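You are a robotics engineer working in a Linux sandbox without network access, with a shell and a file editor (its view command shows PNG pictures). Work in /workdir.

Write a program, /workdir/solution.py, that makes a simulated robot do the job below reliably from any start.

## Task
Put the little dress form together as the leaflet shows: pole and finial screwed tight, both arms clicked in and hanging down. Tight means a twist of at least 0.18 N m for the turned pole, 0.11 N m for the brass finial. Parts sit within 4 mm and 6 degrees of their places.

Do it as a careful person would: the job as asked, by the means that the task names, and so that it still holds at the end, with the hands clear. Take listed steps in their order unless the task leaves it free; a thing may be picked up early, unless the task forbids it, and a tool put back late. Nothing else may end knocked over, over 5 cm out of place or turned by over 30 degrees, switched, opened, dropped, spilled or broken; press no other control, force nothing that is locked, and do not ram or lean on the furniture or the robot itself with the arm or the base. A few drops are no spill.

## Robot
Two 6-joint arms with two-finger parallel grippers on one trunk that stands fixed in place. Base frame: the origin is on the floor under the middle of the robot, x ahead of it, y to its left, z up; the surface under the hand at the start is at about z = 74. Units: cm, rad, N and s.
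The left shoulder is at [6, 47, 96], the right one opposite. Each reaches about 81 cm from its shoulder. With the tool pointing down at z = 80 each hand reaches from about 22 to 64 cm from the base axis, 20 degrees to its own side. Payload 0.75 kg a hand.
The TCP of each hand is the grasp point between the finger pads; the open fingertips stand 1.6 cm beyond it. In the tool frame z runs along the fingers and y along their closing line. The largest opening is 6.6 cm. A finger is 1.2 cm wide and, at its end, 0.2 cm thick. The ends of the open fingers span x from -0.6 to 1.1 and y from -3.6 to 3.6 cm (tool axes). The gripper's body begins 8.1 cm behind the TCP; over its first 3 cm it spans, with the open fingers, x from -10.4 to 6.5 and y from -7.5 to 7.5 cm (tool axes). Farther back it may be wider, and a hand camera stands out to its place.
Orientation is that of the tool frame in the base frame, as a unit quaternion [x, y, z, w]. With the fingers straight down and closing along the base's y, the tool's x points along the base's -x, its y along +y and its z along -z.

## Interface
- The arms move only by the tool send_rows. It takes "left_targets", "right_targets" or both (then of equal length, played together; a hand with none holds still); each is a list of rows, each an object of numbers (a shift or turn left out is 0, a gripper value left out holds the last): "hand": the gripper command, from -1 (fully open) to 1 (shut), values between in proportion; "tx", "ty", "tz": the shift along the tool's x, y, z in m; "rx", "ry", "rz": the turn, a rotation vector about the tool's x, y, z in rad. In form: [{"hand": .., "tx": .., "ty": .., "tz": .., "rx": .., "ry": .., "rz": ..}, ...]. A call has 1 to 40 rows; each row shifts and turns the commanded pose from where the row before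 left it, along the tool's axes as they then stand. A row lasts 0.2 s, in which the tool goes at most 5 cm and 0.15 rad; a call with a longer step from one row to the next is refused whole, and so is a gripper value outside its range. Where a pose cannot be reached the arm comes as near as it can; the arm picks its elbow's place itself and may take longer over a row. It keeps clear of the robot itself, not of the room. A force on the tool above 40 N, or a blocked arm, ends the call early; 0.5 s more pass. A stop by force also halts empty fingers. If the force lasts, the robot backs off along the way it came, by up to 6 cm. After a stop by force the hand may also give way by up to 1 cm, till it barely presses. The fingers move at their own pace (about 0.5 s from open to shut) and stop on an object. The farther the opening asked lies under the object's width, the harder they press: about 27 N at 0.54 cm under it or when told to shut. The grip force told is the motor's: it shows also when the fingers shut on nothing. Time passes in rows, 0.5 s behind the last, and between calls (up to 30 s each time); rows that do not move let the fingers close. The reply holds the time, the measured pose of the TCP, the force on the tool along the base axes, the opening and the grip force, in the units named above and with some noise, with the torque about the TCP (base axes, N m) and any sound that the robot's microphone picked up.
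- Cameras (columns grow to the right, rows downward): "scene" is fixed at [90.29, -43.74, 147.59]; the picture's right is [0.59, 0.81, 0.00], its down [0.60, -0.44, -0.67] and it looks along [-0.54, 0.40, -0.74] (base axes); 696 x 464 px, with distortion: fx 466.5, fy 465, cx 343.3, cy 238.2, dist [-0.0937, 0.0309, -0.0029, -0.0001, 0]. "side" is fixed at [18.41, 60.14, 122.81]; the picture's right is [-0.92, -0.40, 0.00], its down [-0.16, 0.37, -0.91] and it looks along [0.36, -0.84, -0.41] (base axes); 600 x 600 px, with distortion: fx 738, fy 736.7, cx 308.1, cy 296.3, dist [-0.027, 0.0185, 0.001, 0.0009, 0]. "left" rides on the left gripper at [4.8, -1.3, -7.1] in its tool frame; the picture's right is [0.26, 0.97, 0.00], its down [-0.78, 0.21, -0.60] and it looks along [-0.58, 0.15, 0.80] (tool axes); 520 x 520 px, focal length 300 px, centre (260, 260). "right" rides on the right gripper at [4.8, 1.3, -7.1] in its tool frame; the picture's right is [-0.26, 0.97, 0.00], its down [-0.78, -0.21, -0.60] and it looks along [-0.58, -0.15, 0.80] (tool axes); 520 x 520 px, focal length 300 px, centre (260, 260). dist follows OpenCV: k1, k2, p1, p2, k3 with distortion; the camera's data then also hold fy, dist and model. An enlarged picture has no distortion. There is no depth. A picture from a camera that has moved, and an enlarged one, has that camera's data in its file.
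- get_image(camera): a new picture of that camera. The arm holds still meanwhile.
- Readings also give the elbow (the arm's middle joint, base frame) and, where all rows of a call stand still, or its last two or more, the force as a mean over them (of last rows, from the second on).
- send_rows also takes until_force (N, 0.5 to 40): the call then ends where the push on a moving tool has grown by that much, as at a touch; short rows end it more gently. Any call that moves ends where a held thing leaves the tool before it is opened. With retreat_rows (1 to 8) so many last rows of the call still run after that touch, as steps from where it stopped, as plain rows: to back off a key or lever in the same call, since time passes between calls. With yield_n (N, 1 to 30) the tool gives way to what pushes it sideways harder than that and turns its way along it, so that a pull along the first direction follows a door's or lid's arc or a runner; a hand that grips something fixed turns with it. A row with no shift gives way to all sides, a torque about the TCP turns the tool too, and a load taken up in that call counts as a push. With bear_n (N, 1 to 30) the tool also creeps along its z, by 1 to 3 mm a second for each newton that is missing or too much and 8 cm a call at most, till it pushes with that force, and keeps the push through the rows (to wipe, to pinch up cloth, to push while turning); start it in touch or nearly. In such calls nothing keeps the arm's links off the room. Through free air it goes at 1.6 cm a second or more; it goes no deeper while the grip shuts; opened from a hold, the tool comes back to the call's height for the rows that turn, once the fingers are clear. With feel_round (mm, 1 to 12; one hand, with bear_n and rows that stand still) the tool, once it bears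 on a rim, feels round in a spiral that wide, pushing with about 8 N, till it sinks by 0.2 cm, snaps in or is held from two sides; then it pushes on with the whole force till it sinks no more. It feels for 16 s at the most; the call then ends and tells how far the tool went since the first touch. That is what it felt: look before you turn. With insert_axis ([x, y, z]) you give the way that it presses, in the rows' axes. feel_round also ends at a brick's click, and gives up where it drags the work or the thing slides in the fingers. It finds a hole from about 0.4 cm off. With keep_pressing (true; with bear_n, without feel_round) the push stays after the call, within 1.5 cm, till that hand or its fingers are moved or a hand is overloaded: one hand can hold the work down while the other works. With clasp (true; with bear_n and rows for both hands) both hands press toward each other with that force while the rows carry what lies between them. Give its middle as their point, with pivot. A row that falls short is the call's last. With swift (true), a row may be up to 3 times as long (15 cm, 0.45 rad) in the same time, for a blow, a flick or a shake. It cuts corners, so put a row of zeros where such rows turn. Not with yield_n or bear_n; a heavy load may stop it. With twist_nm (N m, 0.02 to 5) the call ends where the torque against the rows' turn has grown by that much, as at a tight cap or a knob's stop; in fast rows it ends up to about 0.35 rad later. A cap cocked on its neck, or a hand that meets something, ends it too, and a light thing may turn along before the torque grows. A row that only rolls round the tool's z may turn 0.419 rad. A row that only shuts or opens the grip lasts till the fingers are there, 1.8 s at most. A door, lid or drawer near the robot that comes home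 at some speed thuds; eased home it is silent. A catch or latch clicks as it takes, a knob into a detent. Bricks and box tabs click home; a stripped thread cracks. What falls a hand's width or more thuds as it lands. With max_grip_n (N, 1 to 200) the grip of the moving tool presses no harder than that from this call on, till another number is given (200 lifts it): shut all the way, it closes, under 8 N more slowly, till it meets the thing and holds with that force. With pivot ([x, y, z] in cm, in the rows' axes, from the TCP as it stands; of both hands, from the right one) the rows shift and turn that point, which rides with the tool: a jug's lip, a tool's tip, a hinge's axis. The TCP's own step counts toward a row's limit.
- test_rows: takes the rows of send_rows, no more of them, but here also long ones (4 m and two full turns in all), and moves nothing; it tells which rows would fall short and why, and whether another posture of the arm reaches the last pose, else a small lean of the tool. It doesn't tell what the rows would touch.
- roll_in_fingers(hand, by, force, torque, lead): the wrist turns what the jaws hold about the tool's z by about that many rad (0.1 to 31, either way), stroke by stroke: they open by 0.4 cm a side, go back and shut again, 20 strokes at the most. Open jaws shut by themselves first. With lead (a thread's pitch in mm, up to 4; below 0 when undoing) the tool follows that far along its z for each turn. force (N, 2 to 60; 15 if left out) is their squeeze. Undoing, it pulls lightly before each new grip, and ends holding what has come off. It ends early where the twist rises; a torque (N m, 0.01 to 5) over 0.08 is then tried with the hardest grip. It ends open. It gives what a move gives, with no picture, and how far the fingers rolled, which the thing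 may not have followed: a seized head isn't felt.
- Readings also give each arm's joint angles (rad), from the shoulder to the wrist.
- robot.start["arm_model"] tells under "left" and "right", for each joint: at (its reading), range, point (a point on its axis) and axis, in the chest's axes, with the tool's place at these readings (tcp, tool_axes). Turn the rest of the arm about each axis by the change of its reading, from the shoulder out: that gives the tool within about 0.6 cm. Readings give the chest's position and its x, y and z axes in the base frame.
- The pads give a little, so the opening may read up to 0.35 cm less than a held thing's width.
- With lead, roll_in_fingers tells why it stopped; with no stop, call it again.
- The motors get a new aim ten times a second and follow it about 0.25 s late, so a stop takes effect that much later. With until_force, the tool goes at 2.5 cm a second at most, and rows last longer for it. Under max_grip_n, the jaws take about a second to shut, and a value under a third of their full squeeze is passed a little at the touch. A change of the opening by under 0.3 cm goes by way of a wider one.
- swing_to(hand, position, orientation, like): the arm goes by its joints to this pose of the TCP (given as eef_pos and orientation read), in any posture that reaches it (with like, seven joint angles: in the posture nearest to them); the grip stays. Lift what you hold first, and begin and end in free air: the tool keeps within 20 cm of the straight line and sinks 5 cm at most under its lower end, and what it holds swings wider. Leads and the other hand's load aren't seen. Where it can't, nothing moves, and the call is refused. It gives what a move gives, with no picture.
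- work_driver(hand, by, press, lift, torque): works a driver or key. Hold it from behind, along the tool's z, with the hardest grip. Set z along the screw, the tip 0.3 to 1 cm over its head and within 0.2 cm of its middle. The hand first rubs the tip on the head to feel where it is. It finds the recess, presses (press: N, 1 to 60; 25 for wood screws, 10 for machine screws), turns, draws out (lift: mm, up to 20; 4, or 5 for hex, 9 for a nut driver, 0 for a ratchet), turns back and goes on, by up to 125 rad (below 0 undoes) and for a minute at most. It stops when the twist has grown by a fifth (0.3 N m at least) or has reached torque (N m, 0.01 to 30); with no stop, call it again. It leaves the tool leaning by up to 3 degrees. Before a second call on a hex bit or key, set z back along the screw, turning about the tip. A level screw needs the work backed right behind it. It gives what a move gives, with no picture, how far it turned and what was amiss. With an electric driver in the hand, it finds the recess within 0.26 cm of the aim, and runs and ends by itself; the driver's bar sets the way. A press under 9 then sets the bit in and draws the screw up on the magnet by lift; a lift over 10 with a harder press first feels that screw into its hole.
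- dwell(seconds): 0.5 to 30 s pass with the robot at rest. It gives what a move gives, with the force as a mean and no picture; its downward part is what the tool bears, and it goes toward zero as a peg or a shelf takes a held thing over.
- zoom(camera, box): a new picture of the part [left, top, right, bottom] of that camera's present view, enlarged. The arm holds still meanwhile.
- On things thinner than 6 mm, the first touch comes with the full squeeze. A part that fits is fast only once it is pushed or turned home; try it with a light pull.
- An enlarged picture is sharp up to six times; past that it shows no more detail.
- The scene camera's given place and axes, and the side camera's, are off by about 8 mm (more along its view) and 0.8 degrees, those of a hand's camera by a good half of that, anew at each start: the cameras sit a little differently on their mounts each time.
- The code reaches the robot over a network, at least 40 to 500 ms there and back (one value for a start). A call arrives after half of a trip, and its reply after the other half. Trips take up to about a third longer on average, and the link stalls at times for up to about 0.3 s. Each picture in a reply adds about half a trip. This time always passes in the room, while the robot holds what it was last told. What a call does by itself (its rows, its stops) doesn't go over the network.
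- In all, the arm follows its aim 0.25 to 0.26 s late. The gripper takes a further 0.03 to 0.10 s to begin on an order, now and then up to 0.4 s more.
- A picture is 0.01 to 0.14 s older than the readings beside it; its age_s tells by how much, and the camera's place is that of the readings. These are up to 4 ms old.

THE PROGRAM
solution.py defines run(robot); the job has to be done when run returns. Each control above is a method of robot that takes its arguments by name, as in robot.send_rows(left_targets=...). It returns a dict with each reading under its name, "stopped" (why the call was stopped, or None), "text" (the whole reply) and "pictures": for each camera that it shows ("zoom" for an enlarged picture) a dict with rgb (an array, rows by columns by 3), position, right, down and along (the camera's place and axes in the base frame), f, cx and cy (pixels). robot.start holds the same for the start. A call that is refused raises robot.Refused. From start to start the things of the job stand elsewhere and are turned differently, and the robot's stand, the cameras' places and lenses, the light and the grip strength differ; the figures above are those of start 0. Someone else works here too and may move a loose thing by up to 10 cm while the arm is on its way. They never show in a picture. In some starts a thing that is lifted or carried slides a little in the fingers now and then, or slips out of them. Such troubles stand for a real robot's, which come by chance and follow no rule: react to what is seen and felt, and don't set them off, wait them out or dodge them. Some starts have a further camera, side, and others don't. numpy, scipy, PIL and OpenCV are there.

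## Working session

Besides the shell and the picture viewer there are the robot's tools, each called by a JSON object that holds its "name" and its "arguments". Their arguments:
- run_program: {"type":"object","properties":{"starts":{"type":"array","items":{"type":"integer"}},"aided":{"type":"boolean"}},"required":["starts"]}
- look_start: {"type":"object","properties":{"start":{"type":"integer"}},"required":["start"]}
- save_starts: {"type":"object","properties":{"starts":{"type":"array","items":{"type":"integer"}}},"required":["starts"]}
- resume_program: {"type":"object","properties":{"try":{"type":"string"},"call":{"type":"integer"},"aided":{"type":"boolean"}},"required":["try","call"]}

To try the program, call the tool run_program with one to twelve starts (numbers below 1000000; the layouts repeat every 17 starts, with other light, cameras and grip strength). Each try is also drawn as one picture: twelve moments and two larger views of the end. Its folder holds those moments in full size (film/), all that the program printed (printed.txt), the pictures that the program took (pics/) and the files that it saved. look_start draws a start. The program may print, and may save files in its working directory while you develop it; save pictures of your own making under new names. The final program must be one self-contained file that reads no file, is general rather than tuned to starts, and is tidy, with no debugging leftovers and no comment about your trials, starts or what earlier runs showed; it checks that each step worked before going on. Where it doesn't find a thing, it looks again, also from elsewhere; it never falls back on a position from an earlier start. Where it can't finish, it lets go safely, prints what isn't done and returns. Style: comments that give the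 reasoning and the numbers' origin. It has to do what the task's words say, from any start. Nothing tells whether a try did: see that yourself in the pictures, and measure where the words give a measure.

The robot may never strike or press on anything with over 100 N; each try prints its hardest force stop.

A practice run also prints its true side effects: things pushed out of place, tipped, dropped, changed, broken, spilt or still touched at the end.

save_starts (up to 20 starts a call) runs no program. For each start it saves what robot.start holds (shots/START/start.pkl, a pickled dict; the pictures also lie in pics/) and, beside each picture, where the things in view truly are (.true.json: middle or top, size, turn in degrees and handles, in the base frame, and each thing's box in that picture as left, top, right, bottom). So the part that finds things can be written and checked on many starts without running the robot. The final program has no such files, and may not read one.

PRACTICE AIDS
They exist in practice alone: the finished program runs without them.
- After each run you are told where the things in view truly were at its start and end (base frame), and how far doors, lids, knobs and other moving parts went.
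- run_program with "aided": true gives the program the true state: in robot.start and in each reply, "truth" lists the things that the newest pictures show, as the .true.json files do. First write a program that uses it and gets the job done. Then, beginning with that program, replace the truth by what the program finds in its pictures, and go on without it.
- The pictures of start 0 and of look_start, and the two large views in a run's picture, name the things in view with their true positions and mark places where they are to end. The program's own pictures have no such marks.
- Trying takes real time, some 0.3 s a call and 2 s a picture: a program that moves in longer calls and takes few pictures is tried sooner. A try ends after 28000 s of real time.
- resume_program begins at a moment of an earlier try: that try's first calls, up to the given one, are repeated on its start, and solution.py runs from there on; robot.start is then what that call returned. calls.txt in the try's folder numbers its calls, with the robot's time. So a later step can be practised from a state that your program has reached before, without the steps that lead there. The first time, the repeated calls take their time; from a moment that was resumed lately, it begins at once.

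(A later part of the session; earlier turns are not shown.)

```bash
cd /workdir && wc -l src/*.py dev/*.py && ls runs | tail -10
```

```text
     9 src/00_head.py
   133 src/10_geometry.py
   148 src/20_solids.py
    36 src/25_shapes.py
   198 src/30_picture.py
   100 src/35_search.py
   118 src/40_belief.py
   279 src/50_hand.py
   278 src/60_room.py
   197 src/70_sight.py
   203 src/80_skills.py
    99 src/82_survey.py
   106 src/84_carrying.py
   105 src/85_fitting.py
    95 src/87_screwing.py
   118 src/89_hanging.py
   123 src/95_job.py
    54 dev/ba.py
    56 dev/ba2.py
    18 dev/base0.py
     9 dev/build.py
    19 dev/e1.py
    18 dev/e2.py
    39 dev/e3.py
    28 dev/e4.py
    40 dev/e5.py
    26 dev/e6.py
     8 dev/ed.py
    20 dev/h2.py
    98 dev/harness.py
    57 dev/kin.py
    13 dev/lib.py
    14 dev/off.py
    68 dev/rig.py
     8 dev/shapes0.py
    11 dev/sheet.py
    22 dev/t_arm.py
    29 dev/t_ba.py
    15 dev/t_cal.py
    38 dev/t_col.py
    35 dev/t_ekf.py
    34 dev/t_err.py
     8 dev/t_fk.py
    35 dev/t_fric.py
    17 dev/t_grip.py
    15 dev/t_prof.py
    22 dev/t_search.py
    33 dev/t_survey.py
    22 dev/t_torso.py
   134 dev/vis0.py
  3408 total
024_start0
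025_start0
026_start0
027_start0
028_start0
029_start0
031_start1
031_start10
031_start11
031_start15
```

```bash
cd /workdir && cat src/00_head.py src/10_geometry.py src/20_solids.py src/25_shapes.py
```

```text
"""Put the little dress form together, in the leaflet's order."""
import itertools
import re
from collections import namedtuple

import cv2
import numpy as np
from scipy.spatial import ConvexHull
from scipy.spatial.transform import Rotation
# ---------------------------------------------------------------------------------------------
# Geometry and kinematics. Poses are 4x4 matrices, lengths cm, angles rad.
# ---------------------------------------------------------------------------------------------
UP = np.array([0.0, 0.0, 1.0])
DEG = np.pi / 180
TABLE_Z = 74.0


def unit(v):
    v = np.asarray(v, float)
    return v / (np.linalg.norm(v, axis=-1, keepdims=True) + 1e-12)


def about(axis, angle):
    """Rotation matrices about coordinate axis 0, 1 or 2; angle may be an array."""
    angle = np.asarray(angle, float)
    i, j = (axis + 1) % 3, (axis + 2) % 3
    R = np.zeros(angle.shape + (3, 3))
    R[..., axis, axis] = 1
    R[..., i, i] = R[..., j, j] = np.cos(angle)
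    R[..., j, i] = np.sin(angle)
    R[..., i, j] = -np.sin(angle)
    return R


def turn(vector):
    return cv2.Rodrigues(np.asarray(vector, float))[0]


def turn_of(R):
    return Rotation.from_matrix(R).as_rotvec()


def turn_between(a, b):
    """The smallest rotation that takes direction a to direction b."""
    axis = np.cross(a, b)
    return turn(unit(axis) * np.arctan2(np.linalg.norm(axis), np.dot(a, b)))


def angle_between(a, b):
    return np.arctan2(np.linalg.norm(np.cross(a, b)), np.dot(a, b))


def heading(v):
    return np.arctan2(v[1], v[0])


def level(azimuth):
    return np.array([np.cos(azimuth), np.sin(azimuth), 0.0])


def frame(p=(0, 0, 0), R=np.eye(3)):
    T = np.zeros(np.shape(R)[:-2] + (4, 4))
    T[..., :3, :3], T[..., :3, 3], T[..., 3, 3] = R, p, 1
    return T


def inverse(T):
    return frame(-T[:3, 3] @ T[:3, :3], T[:3, :3].T)


def carry(T, points):
    """Points given in frame T, expressed in T's parent frame."""
    return np.asarray(points, float) @ T[:3, :3].T + T[:3, 3]


def shifted(T, shift):
    return frame(T[:3, 3] + shift, T[:3, :3])


def nudged(T, twist):
    """T shifted by twist[:3] and turned about its own origin by twist[3:], in parent axes."""
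    return frame(T[:3, 3] + twist[:3], turn(twist[3:]) @ T[:3, :3])


def twist_between(A, B):
    return np.r_[B[:3, 3] - A[:3, 3], turn_of(B[:3, :3] @ A[:3, :3].T)]


def screws(axes, origin, point):
    """Twists (as columns) at `point` for unit shifts along, then turns about, three axes."""
    return np.block([[axes, np.cross(axes.T, point - origin).T], [np.zeros((3, 3)), axes]])


# Link lengths as robot.start["arm_model"] gives them. The upper arm is cranked (30 by 6 cm).
UPPER_ARM, CRANK, FOREARM, HAND = 30.587, 0.1959, 30.004, 19.975
TOOL_AXES = np.array([[0, 0, 1.0], [0, 1, 0], [-1, 0, 0]])
SHOULDER = {"left": np.array([6, 47, 96.0]), "right": np.array([6, -47, 96.0])}
MIRROR = {"left": np.array([-1, 1, 1, -1, 1, -1.0]), "right": np.ones(6)}
JOINT_LOW = np.array([-3.054, -1.815, 0.035, -3.054, -1.832, -3.054])
JOINT_HIGH = np.array([3.054, 1.221, 3.106, 3.054, 2.199, 3.054])


def chain(shoulder, q):
    """Tool pose, elbow, wrist and the six joint axes; q may be a stack of postures."""
    q = np.moveaxis(np.asarray(q, float), -1, 0)
    waist = about(2, q[0])
    elbow = shoulder + (waist @ about(1, q[1] + CRANK))[..., 2] * UPPER_ARM
    forearm = waist @ about(1, q[1] + q[2] - np.pi / 2)
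    wrist = elbow + forearm[..., 0] * FOREARM
    rolled = forearm @ about(0, q[3])
    R = rolled @ about(1, q[4]) @ about(0, q[5]) @ TOOL_AXES
    axes = [waist[..., 2], waist[..., 1], waist[..., 1], forearm[..., 0], rolled[..., 1], R[..., 2]]
    return frame(wrist + R[..., 2] * HAND, R), elbow, wrist, axes


def jacobian(shoulder, q, point=None):
    T, elbow, wrist, axes = chain(shoulder, q)
    point = T[:3, 3] if point is None else point
    origins = np.array([shoulder, shoulder, elbow, wrist, wrist, wrist])
    return np.vstack([np.cross(axes, point - origins).T, np.transpose(axes)])


def solve_arm(shoulder, T):
    """Both elbow-up postures (wrist bent down, wrist bent up) for a tool pose, or none."""
    R = T[:3, :3]
    w = T[:3, 3] - R[:, 2] * HAND - shoulder
    d = np.linalg.norm(w)
    if not 5 < d < UPPER_ARM + FOREARM:
        return []
    q0 = heading(w)
    q1 = (np.arctan2(np.hypot(w[0], w[1]), w[2]) - CRANK
          - np.arccos((UPPER_ARM ** 2 + d * d - FOREARM ** 2) / (2 * UPPER_ARM * d)))
    q2 = np.pi + CRANK - np.arccos((UPPER_ARM ** 2 + FOREARM ** 2 - d * d) / (2 * UPPER_ARM * FOREARM))
    M = (about(2, q0) @ about(1, q1 + q2 - np.pi / 2)).T @ R @ TOOL_AXES.T
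    bend = np.arccos(np.clip(M[0, 0], -1, 1))
    return [np.array([q0, q1, q2, np.arctan2(s * M[1, 0], -s * M[2, 0]), s * bend,
                      np.arctan2(s * M[0, 1], s * M[0, 2])]) for s in (1, -1)]


def tool_axes(azimuth, pitch=0.0, roll=0.0):
    """Fingers leaning from straight down toward `azimuth`; at roll 0 the camera trails below."""
    return about(2, azimuth) @ about(1, np.pi / 2 - pitch) @ about(0, roll) @ TOOL_AXES
# ---------------------------------------------------------------------------------------------
# Solids: what edges they show to a camera and what they hide
# ---------------------------------------------------------------------------------------------
OUTLINE, CREASE, TAPE = 0, 1, 2


def section_terms(phi):
    """Terms of a cross-section's radius. The last is the torso's bust, on the -y side."""
    off_front = np.abs((phi + 1.5 * np.pi) % (2 * np.pi) - np.pi)
    return np.stack([np.ones_like(phi), np.sin(phi), np.cos(2 * phi), np.sin(3 * phi),
                     np.cos(4 * phi), np.exp(-((off_front - 0.42) / 0.33) ** 2)], -1)


class Lathe:
    """A solid round its z axis. Profile rows run up the outside and down a bore:
    (height, kind of edge there, radius, further terms of an unround section)."""
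    CELLS = 50  # per cm, in the table that tells inside from outside

    def __init__(self, colour, profile, pose=np.eye(4)):
        self.colour, self.pose = colour, pose
        rows = np.array([list(row) + [0] * (8 - len(row)) for row in profile], float)
        self.z, self.kind, self.radius = rows[:, 0], rows[:, 1], rows[:, 2:]
        self.round = not self.radius[:, 1:].any()
        self.floor = self.z.min() - 0.1
        corners = np.c_[self.radius[:, 0], self.z - self.floor] * self.CELLS
        table = np.zeros(corners.max(0).astype(int)[::-1] + 8, np.uint8)
        corners[self.radius[:, 0] == 0, 0] = -5
        cv2.fillPoly(table, [np.round(corners * 16).astype(np.int32)], 1, shift=4)
        # Shrunk a little, so that a point on the surface does not hide itself.
        self.inside = cv2.erode(table, np.ones((5, 5), np.uint8))
        self.middle = UP * (self.z.min() + self.z.max()) / 2
        self.reach = np.hypot(np.abs(self.radius).sum(1), self.z - self.middle[2]).max()
        self.run = np.r_[0, np.cumsum(np.hypot(np.diff(self.z), np.diff(self.radius[:, 0])))]

    def surface(self, k, phi):
        """Point, tangent round the axis and tangent along the profile at row k (fractional)."""
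        i = np.clip(k.astype(int), 0, len(self.z) - 2)
        rise, growth = np.diff(self.z)[i], np.diff(self.radius, axis=0)[i]
        terms = self.radius[i] + growth * (k - i)[:, None]
        if self.round:
            r, r_phi, r_k = terms[:, 0], 0 * k, growth[:, 0]
        else:
            basis = section_terms(phi)
            r, r_k = (terms * basis).sum(1), (growth * basis).sum(1)
            r_phi = ((terms * section_terms(phi + 1e-3)).sum(1) - r) / 1e-3
        c, s = np.cos(phi), np.sin(phi)
        return (np.c_[r * c, r * s, self.z[i] + rise * (k - i)],
                np.c_[r_phi * c - r * s, r_phi * s + r * c, 0 * k], np.c_[r_k * c, r_k * s, rise])

    def facing(self, k, phi, eye):
        point, round_axis, along = self.surface(k, phi)
        return (unit(np.cross(round_axis, along)) * unit(eye - point)).sum(1)

    def edge_spots(self, eye, gap):
        """(k, phi, kind, runs along the profile) of edges seen from eye, about gap apart."""
        last = len(self.z) - 1
        rings = [i for i in range(last) if self.radius[i, 0] > 0]
        counts = [max(8, int(2 * np.pi * self.radius[i, 0] / gap)) for i in rings]
        k = np.repeat(rings, counts).astype(float)
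        phi = np.concatenate([(np.arange(n) + i % 2 / 2) * 2 * np.pi / n for i, n in zip(rings, counts)])
        below, above = (self.facing((k + d) % last, phi, eye) for d in (-1e-3, 1e-3))
        kind = np.where(below * above < 0, OUTLINE, self.kind[k.astype(int)])
        shown = (below * above < 0) | ((kind > 0) & (np.minimum(below, above) > 0.25 * (kind == TAPE)))
        # Between the rings the outline lies where the surface turns away from the eye.
        steps = np.interp(np.arange(gap / 2, self.run[-1], gap), self.run, np.arange(last + 1))
        around = np.linspace(0, 2 * np.pi, 37)
        f = self.facing(np.repeat(steps, 37), np.tile(around, len(steps)), eye).reshape(-1, 37)
        i, j = np.nonzero(f[:, :-1] * f[:, 1:] < 0)
        limb = around[j] + around[1] * f[i, j] / (f[i, j] - f[i, j + 1])
        return (np.r_[k[shown], steps[i]], np.r_[phi[shown], limb], np.r_[kind[shown], 0 * i],
                np.r_[np.zeros(shown.sum(), bool), np.ones(len(i), bool)])

    def edges(self, eye, gap):
        k, phi, kind, lengthwise = self.edge_spots(carry(inverse(self.pose), eye), gap)
        point, round_axis, along = self.surface(k, phi)
        tangent = unit(np.where(lengthwise[:, None], along, round_axis))
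        return carry(self.pose, point), tangent @ self.pose[:3, :3].T, kind

    def skin(self, eye, count=60):
        """Points spread over the side that faces the eye."""
        fine = np.linspace(0, len(self.z) - 1, 200)
        area = np.cumsum(np.gradient(np.interp(fine, np.arange(len(self.z)), self.run))
                         * np.interp(fine, np.arange(len(self.z)), self.radius[:, 0]) + 1e-9)
        k = np.interp((np.arange(count) + 0.5) / count * area[-1], area, fine)
        phi = np.arange(count) * 2.39996  # the golden angle spreads them evenly
        front = self.facing(k, phi, carry(inverse(self.pose), eye)) > 0.35
        return carry(self.pose, self.surface(k[front], phi[front])[0])

    def hides(self, points, eye):
        back = inverse(self.pose)
        points, eye = carry(back, points), carry(back, eye)
        ray = unit(eye - points)
        nearest = ((self.middle - points) * ray).sum(1)
        half = np.sqrt(np.maximum(self.reach ** 2 + nearest ** 2 - ((self.middle - points) ** 2).sum(1), 0))
        start = np.maximum(nearest - half, 0.03)
        end = np.minimum(nearest + half, np.linalg.norm(eye - points, axis=1))
        hit = end > start
        if hit.any():
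            t = start[hit, None] + (end - start)[hit, None] * np.linspace(0, 1, 50) ** 1.5
            x, y, z = np.moveaxis(points[hit, None] + ray[hit, None] * t[..., None], -1, 0)
            r = np.hypot(x, y)
            if not self.round:
                terms = np.stack([np.interp(z, self.z[1:-1], c[1:-1]) for c in self.radius.T], -1)
                r *= terms[..., 0] / (terms * section_terms(np.arctan2(y, x))).sum(-1)
            rows, columns = self.inside.shape
            hit[hit] = self.inside[np.clip(np.rint((z - self.floor) * self.CELLS).astype(int), 0, rows - 1),
                                   np.minimum(np.rint(r * self.CELLS).astype(int), columns - 1)].any(1)
        return hit


class Block:
    """A convex solid given by its corners."""

    def __init__(self, corners):
        self.corners = np.array(corners, float)
        hull = ConvexHull(self.corners)
        self.planes = np.unique(hull.equations.round(4), axis=0)
        ridges = {tuple(sorted(pair)) for face in hull.simplices for pair in itertools.combinations(face, 2)}
        self.shell = np.vstack([np.linspace(a, b, int(np.linalg.norm(a - b) / 2.5) + 2)
                                for a, b in self.corners[np.array(list(ridges))]])
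        self.shell = np.unique(self.shell.round(2), axis=0)

    def distance(self, points):
        """A lower bound of the distance from the solid; negative inside."""
        return (points @ self.planes[:, :3].T + self.planes[:, 3]).max(-1)

    def hides(self, points, eye, margin=0.08):
        a = points @ self.planes[:, :3].T + self.planes[:, 3] - margin
        b = self.planes[:, :3] @ eye + self.planes[:, 3] - margin
        crossing = a / np.where(a == b, 1, a - b)
        enter, leave = np.where(a > 0, crossing, 0).max(1), np.where(b > 0, crossing, 1).min(1)
        return (enter < leave) & ~((a > 0) & (b > 0)).any(1)


def box(x, y, z):
    return Block(list(itertools.product(x, y, z)))


def hidden(points, eye, screens):
    """Which points lie behind one of the screens, each a (pose, solids) pair."""
    out = np.zeros(len(points), bool)
    for pose, solids in screens:
        back = inverse(pose)
        local, local_eye = carry(back, points), carry(back, eye)
        for solid in solids:
            if not out.all():
                out[~out] = solid.hides(local[~out], local_eye)
    return out
# The parts, measured from enlarged pictures. Each has its origin in the middle of its underside,
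# but for the padded arm: its origin is where the peg leaves the washer, the peg runs along x.
FOOT = [Lathe("iron", [(0, 0, 0), (0, 0, 5.484), (0.402, 0, 5.476), (0.512, 0, 5.405), (1.27, 0, 2.697),
                       (1.851, 0, 1.715), (2.2, 1, 1.7), (2.2, 0, 0)]),
        Lathe("steel", [(2.2, 0, 0), (2.2, 1, 0.29), (3.864, 0, 0.29), (4, 0, 0.19), (4, 0, 0)])]
DISH = [Lathe("brass", [(0, 0, 0.39), (0, 0, 2.362), (0.308, 0, 2.781), (1.42, 1, 2.784), (1.42, 1, 2.634),
                        (0.632, 1, 2.536), (0.424, 1, 0.339), (0, 0, 0.39)])]
POLE = [Lathe("wood", [(0, 0, 0), (0, 0, 1.368), (0.6, 0, 1.38), (1.12, 0, 0.9), (1.618, 0, 0.891),
                       (2.889, 0, 1.304), (3.593, 0, 1.283), (4.238, 0, 1.235), (5.212, 0, 0.906),
                       (5.86, 0, 0.79), (6.15, 0, 1.17), (6.45, 1, 1.19), (6.5, 0, 0)]),
        Lathe("steel", [(6.5, 0, 0), (6.5, 1, 0.5), (12.178, 0, 0.495), (12.6, 0, 0.294), (12.6, 0, 0)])]
COLLAR = [Lathe("brass", [(0, 0, 0.55), (0, 0, 1.354), (0.14, 0, 1.51), (1.221, 1, 1.504), (1.375, 1, 1.356),
                          (1.38, 1, 0.62), (1.271, 1, 0.54), (0, 0, 0.55)])]
CAP = [Lathe("wood", [(0, 0, 0.3), (0, 0, 1.374), (0.136, 0, 1.527), (0.854, 0, 1.532), (0.998, 0, 1.163),
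                      (1.004, 1, 0.279), (0, 0, 0.3)])]
FINIAL = [Lathe("brass", [(0, 0, 0), (0, 0, 0.831), (0.237, 0, 0.848), (0.633, 0, 0.601), (0.993, 0, 0.638),
                          (1.42, 0, 1.136), (2.337, 0, 1.206), (3.063, 0, 0.515), (3.584, 0, 0.102), (3.6, 0, 0)])]
SOCKET = np.array([5.0, 0.1, 15.48])  # mouth of the hole in the shoulder on the torso's +x side
TORSO = [Lathe("linen", [(0, 0, 0), (0, 0, 3.83, 0.08, 0.58, 0, 0.07), (1.2, 0, 3.95, 0.1, 0.6, 0, 0.07),
                         (2.56, 2, 4.03, 0.12, 0.61, 0.01, 0.07), (4.2, 0, 3.62, 0.13, 0.58, 0, 0.06),
                         (6.0, 0, 3.03, 0.08, 0.48, 0, 0.06), (7.72, 2, 2.59, 0, 0.35, 0, 0.04),
                         (9.4, 0, 2.77, -0.06, 0.37, 0, 0.04), (11, 0, 3.07, -0.17, 0.42, -0.05, 0, 0.22),
                         (12.46, 2, 3.31, -0.2, 0.53, -0.07, 0.03, 0.75), (14, 0, 3.25, -0.24, 0.61, 0, 0, 0.09),
                         (15.6, 0, 2.92, 0.03, 0.88, 0.09, 0.11), (16.8, 0, 2.5, 0.25, 1.01, 0.13, 0.26),
                         (17.6, 0, 1.87, 0.15, 0.55, 0.08, 0.08), (18.38, 2, 1.4, 0.1, 0.01),
                         (20, 1, 1.31, 0, 0.01), (20, 0, 0)]),
         Lathe("brass", [(20, 0, 0), (20, 1, 0.235), (21.81, 0, 0.235), (21.9, 0, 0.16), (21.9, 0, 0)])]
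TORSO += [Lathe("wood", [(3.6, 0, 0.31), (3.92, 0, 1.045), (4.92, 1, 1.05), (5, 0, 0.97), (5, 0, 0.44),
                         (4.87, 1, 0.31), (3.6, 0, 0.31)], frame(SOCKET * [0, 1, 1], about(1, s * np.pi / 2)))
          for s in (1, -1)]
ARM = [Lathe("linen", [(-14.55, 0, 0), (-14.52, 0, 0.22), (-14.3, 0, 0.5), (-13.84, 0, 0.63), (-7, 0, 0.87),
                       (0, 0, 1.08), (0.51, 0, 0.95), (0.82, 0, 0.69), (1, 0, 0.3), (1, 0, 0)],
             frame((-1.11, 0, 0.4), about(1, 0.074))),
       Lathe("wood", [(-0.6, 0, 0), (-0.6, 0, 0.95), (0, 1, 0.95), (0, 0, 0)], frame(R=about(1, np.pi / 2))),
       Lathe("brass", [(0, 0, 0), (0, 1, 0.295), (0.74, 0, 0.29), (0.98, 0, 0.15), (0.98, 0, 0)],
             frame(R=about(1, np.pi / 2)))]
```

```bash
cd /workdir && cat src/30_picture.py src/35_search.py src/40_belief.py
```

```text
# ---------------------------------------------------------------------------------------------
# Pictures: fitting a known shape to the edges in one picture
# ---------------------------------------------------------------------------------------------
def camera_pose(picture):
    u, _, vt = np.linalg.svd(np.c_[picture["right"], picture["down"], picture["along"]])
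    return frame(picture["position"], u @ vt)


class View:
    """A picture without distortion and the best present guess at its camera's pose."""

    def __init__(self, picture):
        self.rgb = np.ascontiguousarray(picture["rgb"])
        self.pose = camera_pose(picture)
        self.focal = float(picture["f"])
        self.centre = np.array([picture["cx"], picture["cy"]]) - 0.5  # pixel centres count from 0
        if picture.get("dist") is not None:
            given, wanted = (np.array([[self.focal, 0, self.centre[0]], [0, fy, self.centre[1]], [0, 0, 1]])
                             for fy in (picture["fy"], self.focal))
            self.rgb = cv2.undistort(self.rgb, given, np.array(picture["dist"], float), None, wanted)
        self.size = np.array(self.rgb.shape[1::-1])
        # The root evens out the grain between dark and bright areas.
        self.tone = np.sqrt(cv2.GaussianBlur(self.rgb.astype(np.float32), (0, 0), 0.7) + 4)
        self.slope = [cv2.Sobel(self.tone, cv2.CV_32F, i, 1 - i, scale=1 / 8) for i in (1, 0)]
        self.grain = max(float(np.median(np.linalg.norm(self.slope[0][::4, ::4], axis=2))), 0.04)

    @property
    def eye(self):
        return self.pose[:3, 3]

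    def project(self, points):
        local = (np.asarray(points, float) - self.eye) @ self.pose[:3, :3]
        return local[..., :2] / np.maximum(local[..., 2:], 1e-3) * self.focal + self.centre

    def ray(self, pixel):
        return unit(self.pose[:3, :3] @ np.r_[(pixel - self.centre) / self.focal, 1])

    def on_plane(self, pixel, z):
        ray = self.ray(pixel)
        return self.eye + ray * (z - self.eye[2]) / min(ray[2], -1e-3)

    def shows(self, points, screens=()):
        pixel = self.project(points)
        seen = ((pixel > 3) & (pixel < self.size - 4)).all(1)
        seen[seen] = ~hidden(points[seen], self.eye, screens)
        return seen

    def pixel_rates(self, points, origin):
        """How the points' pixels move with a twist about origin: shape (n, 2, 6)."""
        R = self.pose[:3, :3]
        local = (points - self.eye) @ R
        by_shift = (R.T[:2] - (local[:, :2] / local[:, 2:])[..., None] * R[:, 2]) \
            * (self.focal / local[:, 2])[:, None, None]
        return np.concatenate([by_shift, np.cross((points - origin)[:, None], by_shift)], 2)

    def edge_maps(self, scale=1.0, window=np.s_[:, :]):
        """For each of eight directions of the normal, how clearly an edge runs near each pixel."""
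        gx, gy = (g[window] for g in self.slope)
        xx, xy, yy = (gx * gx).sum(2), (gx * gy).sum(2), (gy * gy).sum(2)
        for c, s, _ in map(level, np.arange(8) * np.pi / 8):
            across = c * c * xx + 2 * c * s * xy + s * s * yy
            power = np.maximum(across - 3 * (xx + yy - across), 0)
            support = cv2.dilate((power / (power + (4 * self.grain) ** 2)).astype(np.float32), np.ones((3, 3)))
            support = cv2.resize(support, None, fx=scale, fy=scale, interpolation=cv2.INTER_AREA)
            yield cv2.GaussianBlur(support, (0, 0), 0.8)

    def edge_strength(self, pixel, normal, kind, reach, tape_px):
        """Strength of an edge (or of a dark line) in half-pixel steps along each normal."""
        steps = np.arange(-reach, reach + 0.1, 0.5)
        tangent = normal[:, ::-1] * [-1, 1]

        def sample(image, rows=slice(None), offset=0.0):
            line = pixel[rows, None] + normal[rows, None] * (steps + offset)[:, None]
            return sum(cv2.remap(image, (line + d * tangent[rows, None]).astype(np.float32), None,
                                 cv2.INTER_LINEAR, borderMode=cv2.BORDER_REPLICATE) for d in (-1.5, 0, 1.5)) / 3

        gx, gy = sample(self.slope[0]), sample(self.slope[1])
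        across, along = (((gx * d[:, :1, None] + gy * d[:, 1:, None]) ** 2).sum(2) for d in (normal, tangent))
        strength = np.sqrt(np.maximum(across - 3 * along, 0))
        tape = kind == TAPE
        if tape.any():
            one, middle, other = (sample(self.tone, tape, d).sum(2) for d in (-tape_px, 0, tape_px))
            strength[tape] = np.maximum(np.minimum(one, other) - middle, 0) / 4
        return steps, strength


class Edges:
    """The edges that a shape at `pose` would show in a view; without screens, also beyond its rim."""

    def __init__(self, view, solids, pose, screens, spacing=5):
        distance = np.linalg.norm(pose[:3, 3] - view.eye)
        self.px_per_cm = view.focal / distance
        eye = carry(inverse(pose), view.eye)
        gap = max(spacing / self.px_per_cm, 0.08)
        found = [solid.edges(eye, gap) for solid in solids]
        points, tangent, kind = map(np.concatenate, zip(*found))
        stuffed = np.repeat([solid.colour == "linen" for solid in solids], [len(f[0]) for f in found])
        own = ~hidden(points, eye, [(np.eye(4), solids)])
        seen = own.copy()
        if screens is not None:
            seen[own] = view.shows(carry(pose, points[own]), screens)
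        self.share = seen.sum() / max(own.sum(), 1)
        self.points, self.tangent, self.kind = points[seen], tangent[seen], kind[seen]
        # The shapes are good to about 0.12 mm, stuffed ones to 0.4 mm. Such an error runs on
        # along an edge for 1 and 2.5 cm, so the points there share it.
        self.blur = np.where(stuffed[seen], 0.04, 0.012) * view.focal / np.linalg.norm(self.points - eye, axis=1)
        self.shared_variance = self.blur ** 2 * np.maximum(np.where(stuffed[seen], 2.5, 1) / gap, 1)

    def pixels(self, view, pose):
        pixel = view.project(carry(pose, self.points))
        tangent = unit(view.project(carry(pose, self.points + 0.01 * self.tangent)) - pixel)
        return pixel, tangent[:, ::-1] * [1, -1]

    def peaks(self, view, pose, reach):
        """Pixels, normals, and for each the offsets and weights of the edges found nearby."""
        pixel, normal = self.pixels(view, pose)
        steps, s = view.edge_strength(pixel, normal, self.kind, reach, max(2.0, 0.12 * self.px_per_cm))
        a, b, c = s[:, :-2], s[:, 1:-1], s[:, 2:]
        peak = (b > a) & (b >= c)
        offset = steps[1:-1] + peak * 0.25 * (a - c) / np.minimum(a - 2 * b + c, -1e-6)
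        # Clear of the grain counts most; among clear edges the stronger one is preferred.
        weight = peak * b ** 4 / (b ** 4 + (2.2 * view.grain) ** 4) * (0.5 + 0.5 * b / (b + 0.5))
        return pixel, normal, offset, weight


def direction_of(normal):
    return np.rint(np.arctan2(normal[:, 1], normal[:, 0]) / np.pi * 8).astype(int) % 8


def nearest_edge(offset, weight, now, width):
    """Soft choice among the edges near each point: their mean offset and the trust in it."""
    pull = weight * np.exp(-0.5 * ((offset - now[:, None]) / width[:, None]) ** 2)
    total = pull.sum(1)
    return (pull * offset).sum(1) / (total + 1e-9), total / (total + 0.15)


def best_shift(view, pixel, normal, kind, spread):
    """The shift in the picture, within the 2x2 covariance `spread`, that lays most edges."""
    reach = min(3.2 * np.sqrt(np.linalg.eigvalsh(spread)[-1]), 200)
    scale = min(1.0, 30 / reach)
    n = int(reach * scale) + 1
    low, high = np.floor(pixel.min(0) - reach - 4).astype(int), np.ceil(pixel.max(0) + reach + 4).astype(int)
    low, high = np.maximum(low, 0), np.minimum(high, view.size)
    direction = direction_of(normal)
    cells = np.rint((pixel - low + 0.5) * scale - 0.5).astype(int) + 2
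    votes = np.zeros((2 * n + 1, 2 * n + 1))
    for d, support in enumerate(view.edge_maps(scale, np.s_[low[1]:high[1], low[0]:high[0]])):
        support = np.pad(support, n + 2)
        for x, y in cells[direction == d]:
            votes += support[y:y + 2 * n + 1, x:x + 2 * n + 1]
    shifts = np.stack(np.meshgrid(np.arange(-n, n + 1), np.arange(-n, n + 1)), -1) / scale
    unlikely = ((shifts @ np.linalg.inv(spread + np.eye(2))) * shifts).sum(-1)
    return shifts.reshape(-1, 2)[np.argmax(votes / len(kind) - 0.006 * unlikely)], 1 / scale


class Fit:
    """A shape fitted to a view, starting from a guess whose twist has covariance `prior`."""
    PIXEL_SD = 1.0  # neighbouring edge points share their errors, so each counts for little

    def __init__(self, view, solids, guess, prior, screens):
        self.pose, self.support, self.share, self.count = guess, 0.0, 0.0, 0
        edges = Edges(view, solids, guess, screens)
        self.share = edges.share
        if len(edges.points) < 10:
            return
        stiffness = np.linalg.inv(prior + 1e-10 * np.eye(6))
        rates = view.pixel_rates(carry(guess, edges.points), guess[:3, 3])
        mean = rates.mean(0)
        spread = mean @ prior @ mean.T
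        width = np.sqrt(np.einsum("nij,jk,nik->", rates, prior, rates) / len(rates))
        if width > 3:
            shift, cell = best_shift(view, *edges.pixels(view, guess), edges.kind, spread)
            gain = prior @ mean.T @ np.linalg.inv(spread + 0.25 * np.eye(2))
            self.pose = nudged(guess, gain @ shift)
            left = prior - gain @ mean @ prior
            width = max(1.5 * cell, np.sqrt(np.einsum("nij,jk,nik->", rates, left, rates) / len(rates)))
        widths = np.geomspace(np.clip(width, 1.5, 9), 0.8, 4 if width < 3 else 7)
        for step, width in enumerate(widths):
            if step in (0, 3) and np.abs(self.pose - guess).max() > 0.03:
                edges = Edges(view, solids, self.pose, screens)
                if len(edges.points) < 10:
                    return
            wide = np.hypot(width, edges.blur)
            pixel, normal, offset, weight = edges.peaks(view, self.pose, np.ceil(2.5 * wide.max() + 1))
            rates = view.pixel_rates(carry(self.pose, edges.points), self.pose[:3, 3])
            J = np.einsum("ni,nij->nj", normal, rates)
            so_far, move = twist_between(guess, self.pose), np.zeros(6)
            for _ in range(3):
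                target, trust = nearest_edge(offset, weight, J @ move, wide)
                weighted = J.T * trust / (max(width, self.PIXEL_SD) ** 2 + edges.shared_variance)
                self.information = weighted @ J
                self.evidence = weighted @ (target + J @ so_far)
                move = np.linalg.solve(self.information + stiffness, self.evidence) - so_far
            self.pose = nudged(self.pose, move)
        self.twist = so_far + move
        self.surprise = self.twist @ stiffness @ self.twist
        self.edges, self.share, self.count = edges, edges.share, len(trust)
        self.support = float(nearest_edge(offset, weight, J @ move, np.hypot(0.85, edges.blur))[1].mean() / 0.85)
# ---------------------------------------------------------------------------------------------
# Searching a picture for a part that may lie anywhere on the table
# ---------------------------------------------------------------------------------------------
BENCH = np.array([[20.0, -45.0], [74.0, 45.0]])  # corners of the area that either hand reaches
# Log ratios to the table's colour (brightness, red to blue, red to green), and their scatter.
COLOURS = {"brass": ((-0.85, 1.05, 0.24), (0.6, 0.45, 0.1)), "iron": ((-1.15, -0.03, 0), (0.35, 0.09, 0.06)),
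           "wood": ((-1.05, 0.42, 0.24), (0.45, 0.22, 0.12)), "linen": ((-0.3, 0.16, 0.05), (0.5, 0.09, 0.05))}


def grid(low, high, step):
    """Points on the table between two corners, as rows of an array."""
    x, y = np.meshgrid(np.arange(low[0], high[0], step), np.arange(low[1], high[1], step), indexing="ij")
    return np.c_[x.ravel(), y.ravel(), np.full(x.size, TABLE_Z)]


def pick(image, pixel, *layer):
    """The image's values at these pixels; those of its rim for pixels outside."""
    x, y = np.moveaxis(np.rint(pixel).astype(int), -1, 0)
    return image[(np.clip(y, 0, image.shape[0] - 1), np.clip(x, 0, image.shape[1] - 1), *layer)]


class Search:
    def __init__(self, view, screens):
        self.view, self.screens = view, [(inverse(view.pose) @ pose, solids) for pose, solids in screens]
        table = grid(BENCH[0] + 10, BENCH[1] - 15, 1)
        colours = pick(view.tone, view.project(table[view.shows(table)])) if view.shows(table).sum() > 50 \
            else view.tone[::8, ::8].reshape(-1, 3)
        # The table is the brighter half of what shows there.
        light = colours.sum(1)
        red, green, blue = np.moveaxis(2 * np.log(view.tone / np.median(colours[light >= np.median(light)], 0)), -1, 0)
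        self.shade = np.dstack([(red + green + blue) / 3, red - blue, red - green])
        self.likeness = {name: np.exp(-0.5 * (((self.shade - mean) / sd) ** 2).sum(2))
                         for name, (mean, sd) in COLOURS.items()}
        self.support = np.dstack(list(view.edge_maps()))
        # Print and wood grain have edges of all directions, which count for nothing.
        self.support -= 0.6 * np.sort(self.support, 2)[..., 2:3]
        gradient = np.sqrt(sum((g ** 2).sum(2) for g in view.slope))
        plain = (self.shade[..., 0] > -0.6) & (np.abs(self.shade[..., 1] - 0.03) < 0.14) & (gradient < 0.25 + 3 * view.grain)
        self.plain = cv2.erode(cv2.medianBlur(plain.astype(np.uint8), 3), np.ones((5, 5), np.uint8)) > 0

    def refresh(self):
        """Set the view's pose by what has been learnt about its camera since."""
        view, camera = self.view, self.view.camera
        view.pose = camera.pose if view.joints is None else camera.parent.tool(view.joints) @ camera.local

    def robot_screens(self):
        return [(self.view.pose @ pose, solids) for pose, solids in self.screens]

    def colour_match(self, solids, pose, screens):
        """How well the faces that the part turns to the camera have their colours. Small pieces of
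        another colour count for more than their area, for they tell which way round it lies."""
        eye, total, weight = carry(inverse(pose), self.view.eye), 0.0, 1e-9
        for solid in solids:
            if solid.colour in COLOURS:
                points = solid.skin(eye, 60 if solid is solids[0] else 30)
                points = carry(pose, points[~hidden(points, eye, [(np.eye(4), solids)])])
                scores = pick(self.likeness[solid.colour], self.view.project(points[self.view.shows(points, screens)]))
                total, weight = total + scores.sum(), weight + len(scores)
        return total / weight

    def guesses(self, solids, rests, taken):
        """The best poses, by edges and colour, among the poses of rest shifted all over the table,
        leaving out where the `taken` convex things show. An outline serves for a tile of 18 cm."""
        view, found, body = self.view, [], solids[0]
        likeness = self.likeness[body.colour].copy()
        for corners in taken:
            if ((corners - view.eye) @ view.pose[:3, 2]).min() > 1:
                cv2.fillConvexPoly(likeness, cv2.convexHull(np.rint(view.project(corners)).astype(np.int32)), 0)
        promising = cv2.blur(likeness, (7, 7)) > 0.25 + 0.1 * (body.colour == "linen")
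        for corner in grid(*BENCH, 18):
            step = np.clip(2 * np.linalg.norm(corner + [9, 9, 0] - view.eye) / view.focal, 0.2, 0.4)
            spots = grid(corner, corner + 18, max(step, 0.05 * body.reach))
            core = spots + carry(rests[0] @ body.pose, body.middle)
            spots = spots[view.shows(core) & pick(promising, view.project(core))]
            for rest in rests if len(spots) else ():
                pose, shifts = shifted(rest, spots.mean(0)), (spots - spots.mean(0))[:, None]
                skin = carry(pose, body.skin(carry(inverse(pose), view.eye), 40))
                tint = pick(likeness, view.project(skin + shifts)).mean(1) if len(skin) else np.zeros(1)
                if tint.max() < 0.35:
                    continue
                shifts, tint = shifts[tint >= 0.35], tint[tint >= 0.35]
                edges = Edges(view, solids[:1], pose, None, 7)
                directions = direction_of(edges.pixels(view, pose)[1])
                lines = pick(self.support, view.project(carry(pose, edges.points) + shifts), directions)
                score = lines[:, edges.kind != TAPE].mean(1) + 0.4 * tint
                for _ in range(3):
                    best = score.argmax()
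                    found.append((score[best], shifted(pose, shifts[best, 0])))
                    score[np.linalg.norm(shifts - shifts[best], axis=2)[:, 0] < 1.5] = 0
        return distinct(found, 5)


def distinct(scored, count):
    """The best few of these (score, pose) pairs that lie 1.5 cm or 20 degrees apart."""
    kept = []
    for _, pose in sorted(scored, key=lambda pair: -pair[0]):
        if len(kept) < count and all(np.abs(twist_between(pose, other) * [1, 1, 1, 4, 4, 4]).max() > 1.5
                                     for other in kept):
            kept.append(pose)
    return kept
# ---------------------------------------------------------------------------------------------
# Belief: one Kalman filter over the arms' errors, the cameras' mounts and the parts' poses
# ---------------------------------------------------------------------------------------------
class Belief:
    """Holds the joint covariance. Each node keeps its own estimate and takes corrections."""

    def __init__(self):
        self.covariance, self.nodes = np.zeros((0, 0)), []

    def add(self, node, sd):
        node.belief, node.slot = self, len(self.covariance) + np.arange(len(sd))
        self.covariance = np.pad(self.covariance, (0, len(sd)))
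        self.nodes.append(node)
        self.forget(node.slot, sd)

    def forget(self, slot, sd):
        self.covariance[slot], self.covariance[:, slot] = 0, 0
        self.loosen(slot, sd)

    def loosen(self, slot, sd):
        self.covariance[slot, slot] += np.square(sd)

    def save(self):
        return self.covariance.copy(), [dict(vars(node)) for node in self.nodes]

    def restore(self, saved):
        self.covariance = saved[0].copy()
        for node, state in zip(self.nodes, saved[1]):
            vars(node).update(state)

    def blank(self):
        return np.zeros((6, len(self.covariance)))

    def spread(self, H):
        return H @ self.covariance @ H.T

    def update(self, H, information, evidence):
        """Take in a measurement of H @ state, given in information form (may be singular)."""
        PH = self.covariance @ H.T
        gain = PH @ np.linalg.inv(np.eye(len(H)) + information @ H @ PH)
        self.covariance -= gain @ information @ PH.T
        self.covariance = (self.covariance + self.covariance.T) / 2
        change = gain @ evidence
        for node in self.nodes:
            node.correct(change[node.slot])


class Linkage:
    """Where an arm's tool truly is. The readings are off by joint offsets (the task's 2 to 6
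    degrees) and by the place of the arm's base; a small wandering error covers the rest."""
    SD = np.r_[0.03, 0.02, 0.02, 0.05, 0.04, 0.04, [0.5] * 3, 0.007, 0.007, 1e-4]
    WANDER_SD = np.r_[[0.07] * 3, [0.003] * 3]

    def __init__(self, belief, side):
        self.shoulder, self.joints = SHOULDER[side], np.zeros(6)
        self.errors = np.zeros(18)  # joint offsets, twist of the base, wandering twist of the tool
        belief.add(self, np.r_[self.SD, self.WANDER_SD])

    def correct(self, change):
        self.errors = self.errors + change

    def base(self):
        return nudged(frame(self.shoulder), self.errors[6:12]) @ frame(-self.shoulder)

    def tool(self, q):
        T = self.base() @ chain(self.shoulder, q + self.errors[:6])[0]
        return frame(T[..., :3, 3] + self.errors[12:15], turn(self.errors[15:]) @ T[..., :3, :3])

    def postures(self, T):
        """The joint readings at which the tool truly is at T."""
        T = inverse(self.base()) @ nudged(T, -self.errors[12:])
        return [q - self.errors[:6] for q in solve_arm(self.shoulder, T)]

    @property
    def pose(self):
        return self.tool(self.joints)

    def sensitivity(self, point):
        H = self.belief.blank()
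        H[:, self.slot] = np.hstack([jacobian(self.shoulder, self.joints + self.errors[:6], point),
                                     screws(np.eye(3), self.shoulder, point),
                                     screws(np.eye(3), self.pose[:3, 3], point)])
        return H

    def moved_to(self, q):
        """The wandering error fades with the way that the joints have gone."""
        keep = np.exp(-np.abs(q - self.joints).sum() / 0.8)
        self.joints, slot = q, self.slot[12:]
        self.errors[12:] *= keep
        self.belief.covariance[slot] *= keep
        self.belief.covariance[:, slot] *= keep
        self.belief.loosen(slot, self.WANDER_SD * np.sqrt(1 - keep ** 2))


class Body:
    """A camera or a part. It rides on a parent (an arm or a part), or stands in the room."""

    def __init__(self, belief, parent, local, sd):
        self.parent, self.local = parent, local
        belief.add(self, sd)

    def correct(self, change):
        self.local = nudged(self.local, change)

    @property
    def pose(self):
        return self.local if self.parent is None else self.parent.pose @ self.local

    def sensitivity(self, point):
        H = self.belief.blank() if self.parent is None else self.parent.sensitivity(point)
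        axes = np.eye(3) if self.parent is None else self.parent.pose[:3, :3]
        H[:, self.slot] = screws(axes, self.pose[:3, 3], point)
        return H

    def put(self, parent, pose, sd):
        """Start afresh at this pose in the room, from now on riding on parent."""
        self.parent, self.local = parent, pose if parent is None else inverse(parent.pose) @ pose
        self.belief.forget(self.slot, sd)
```

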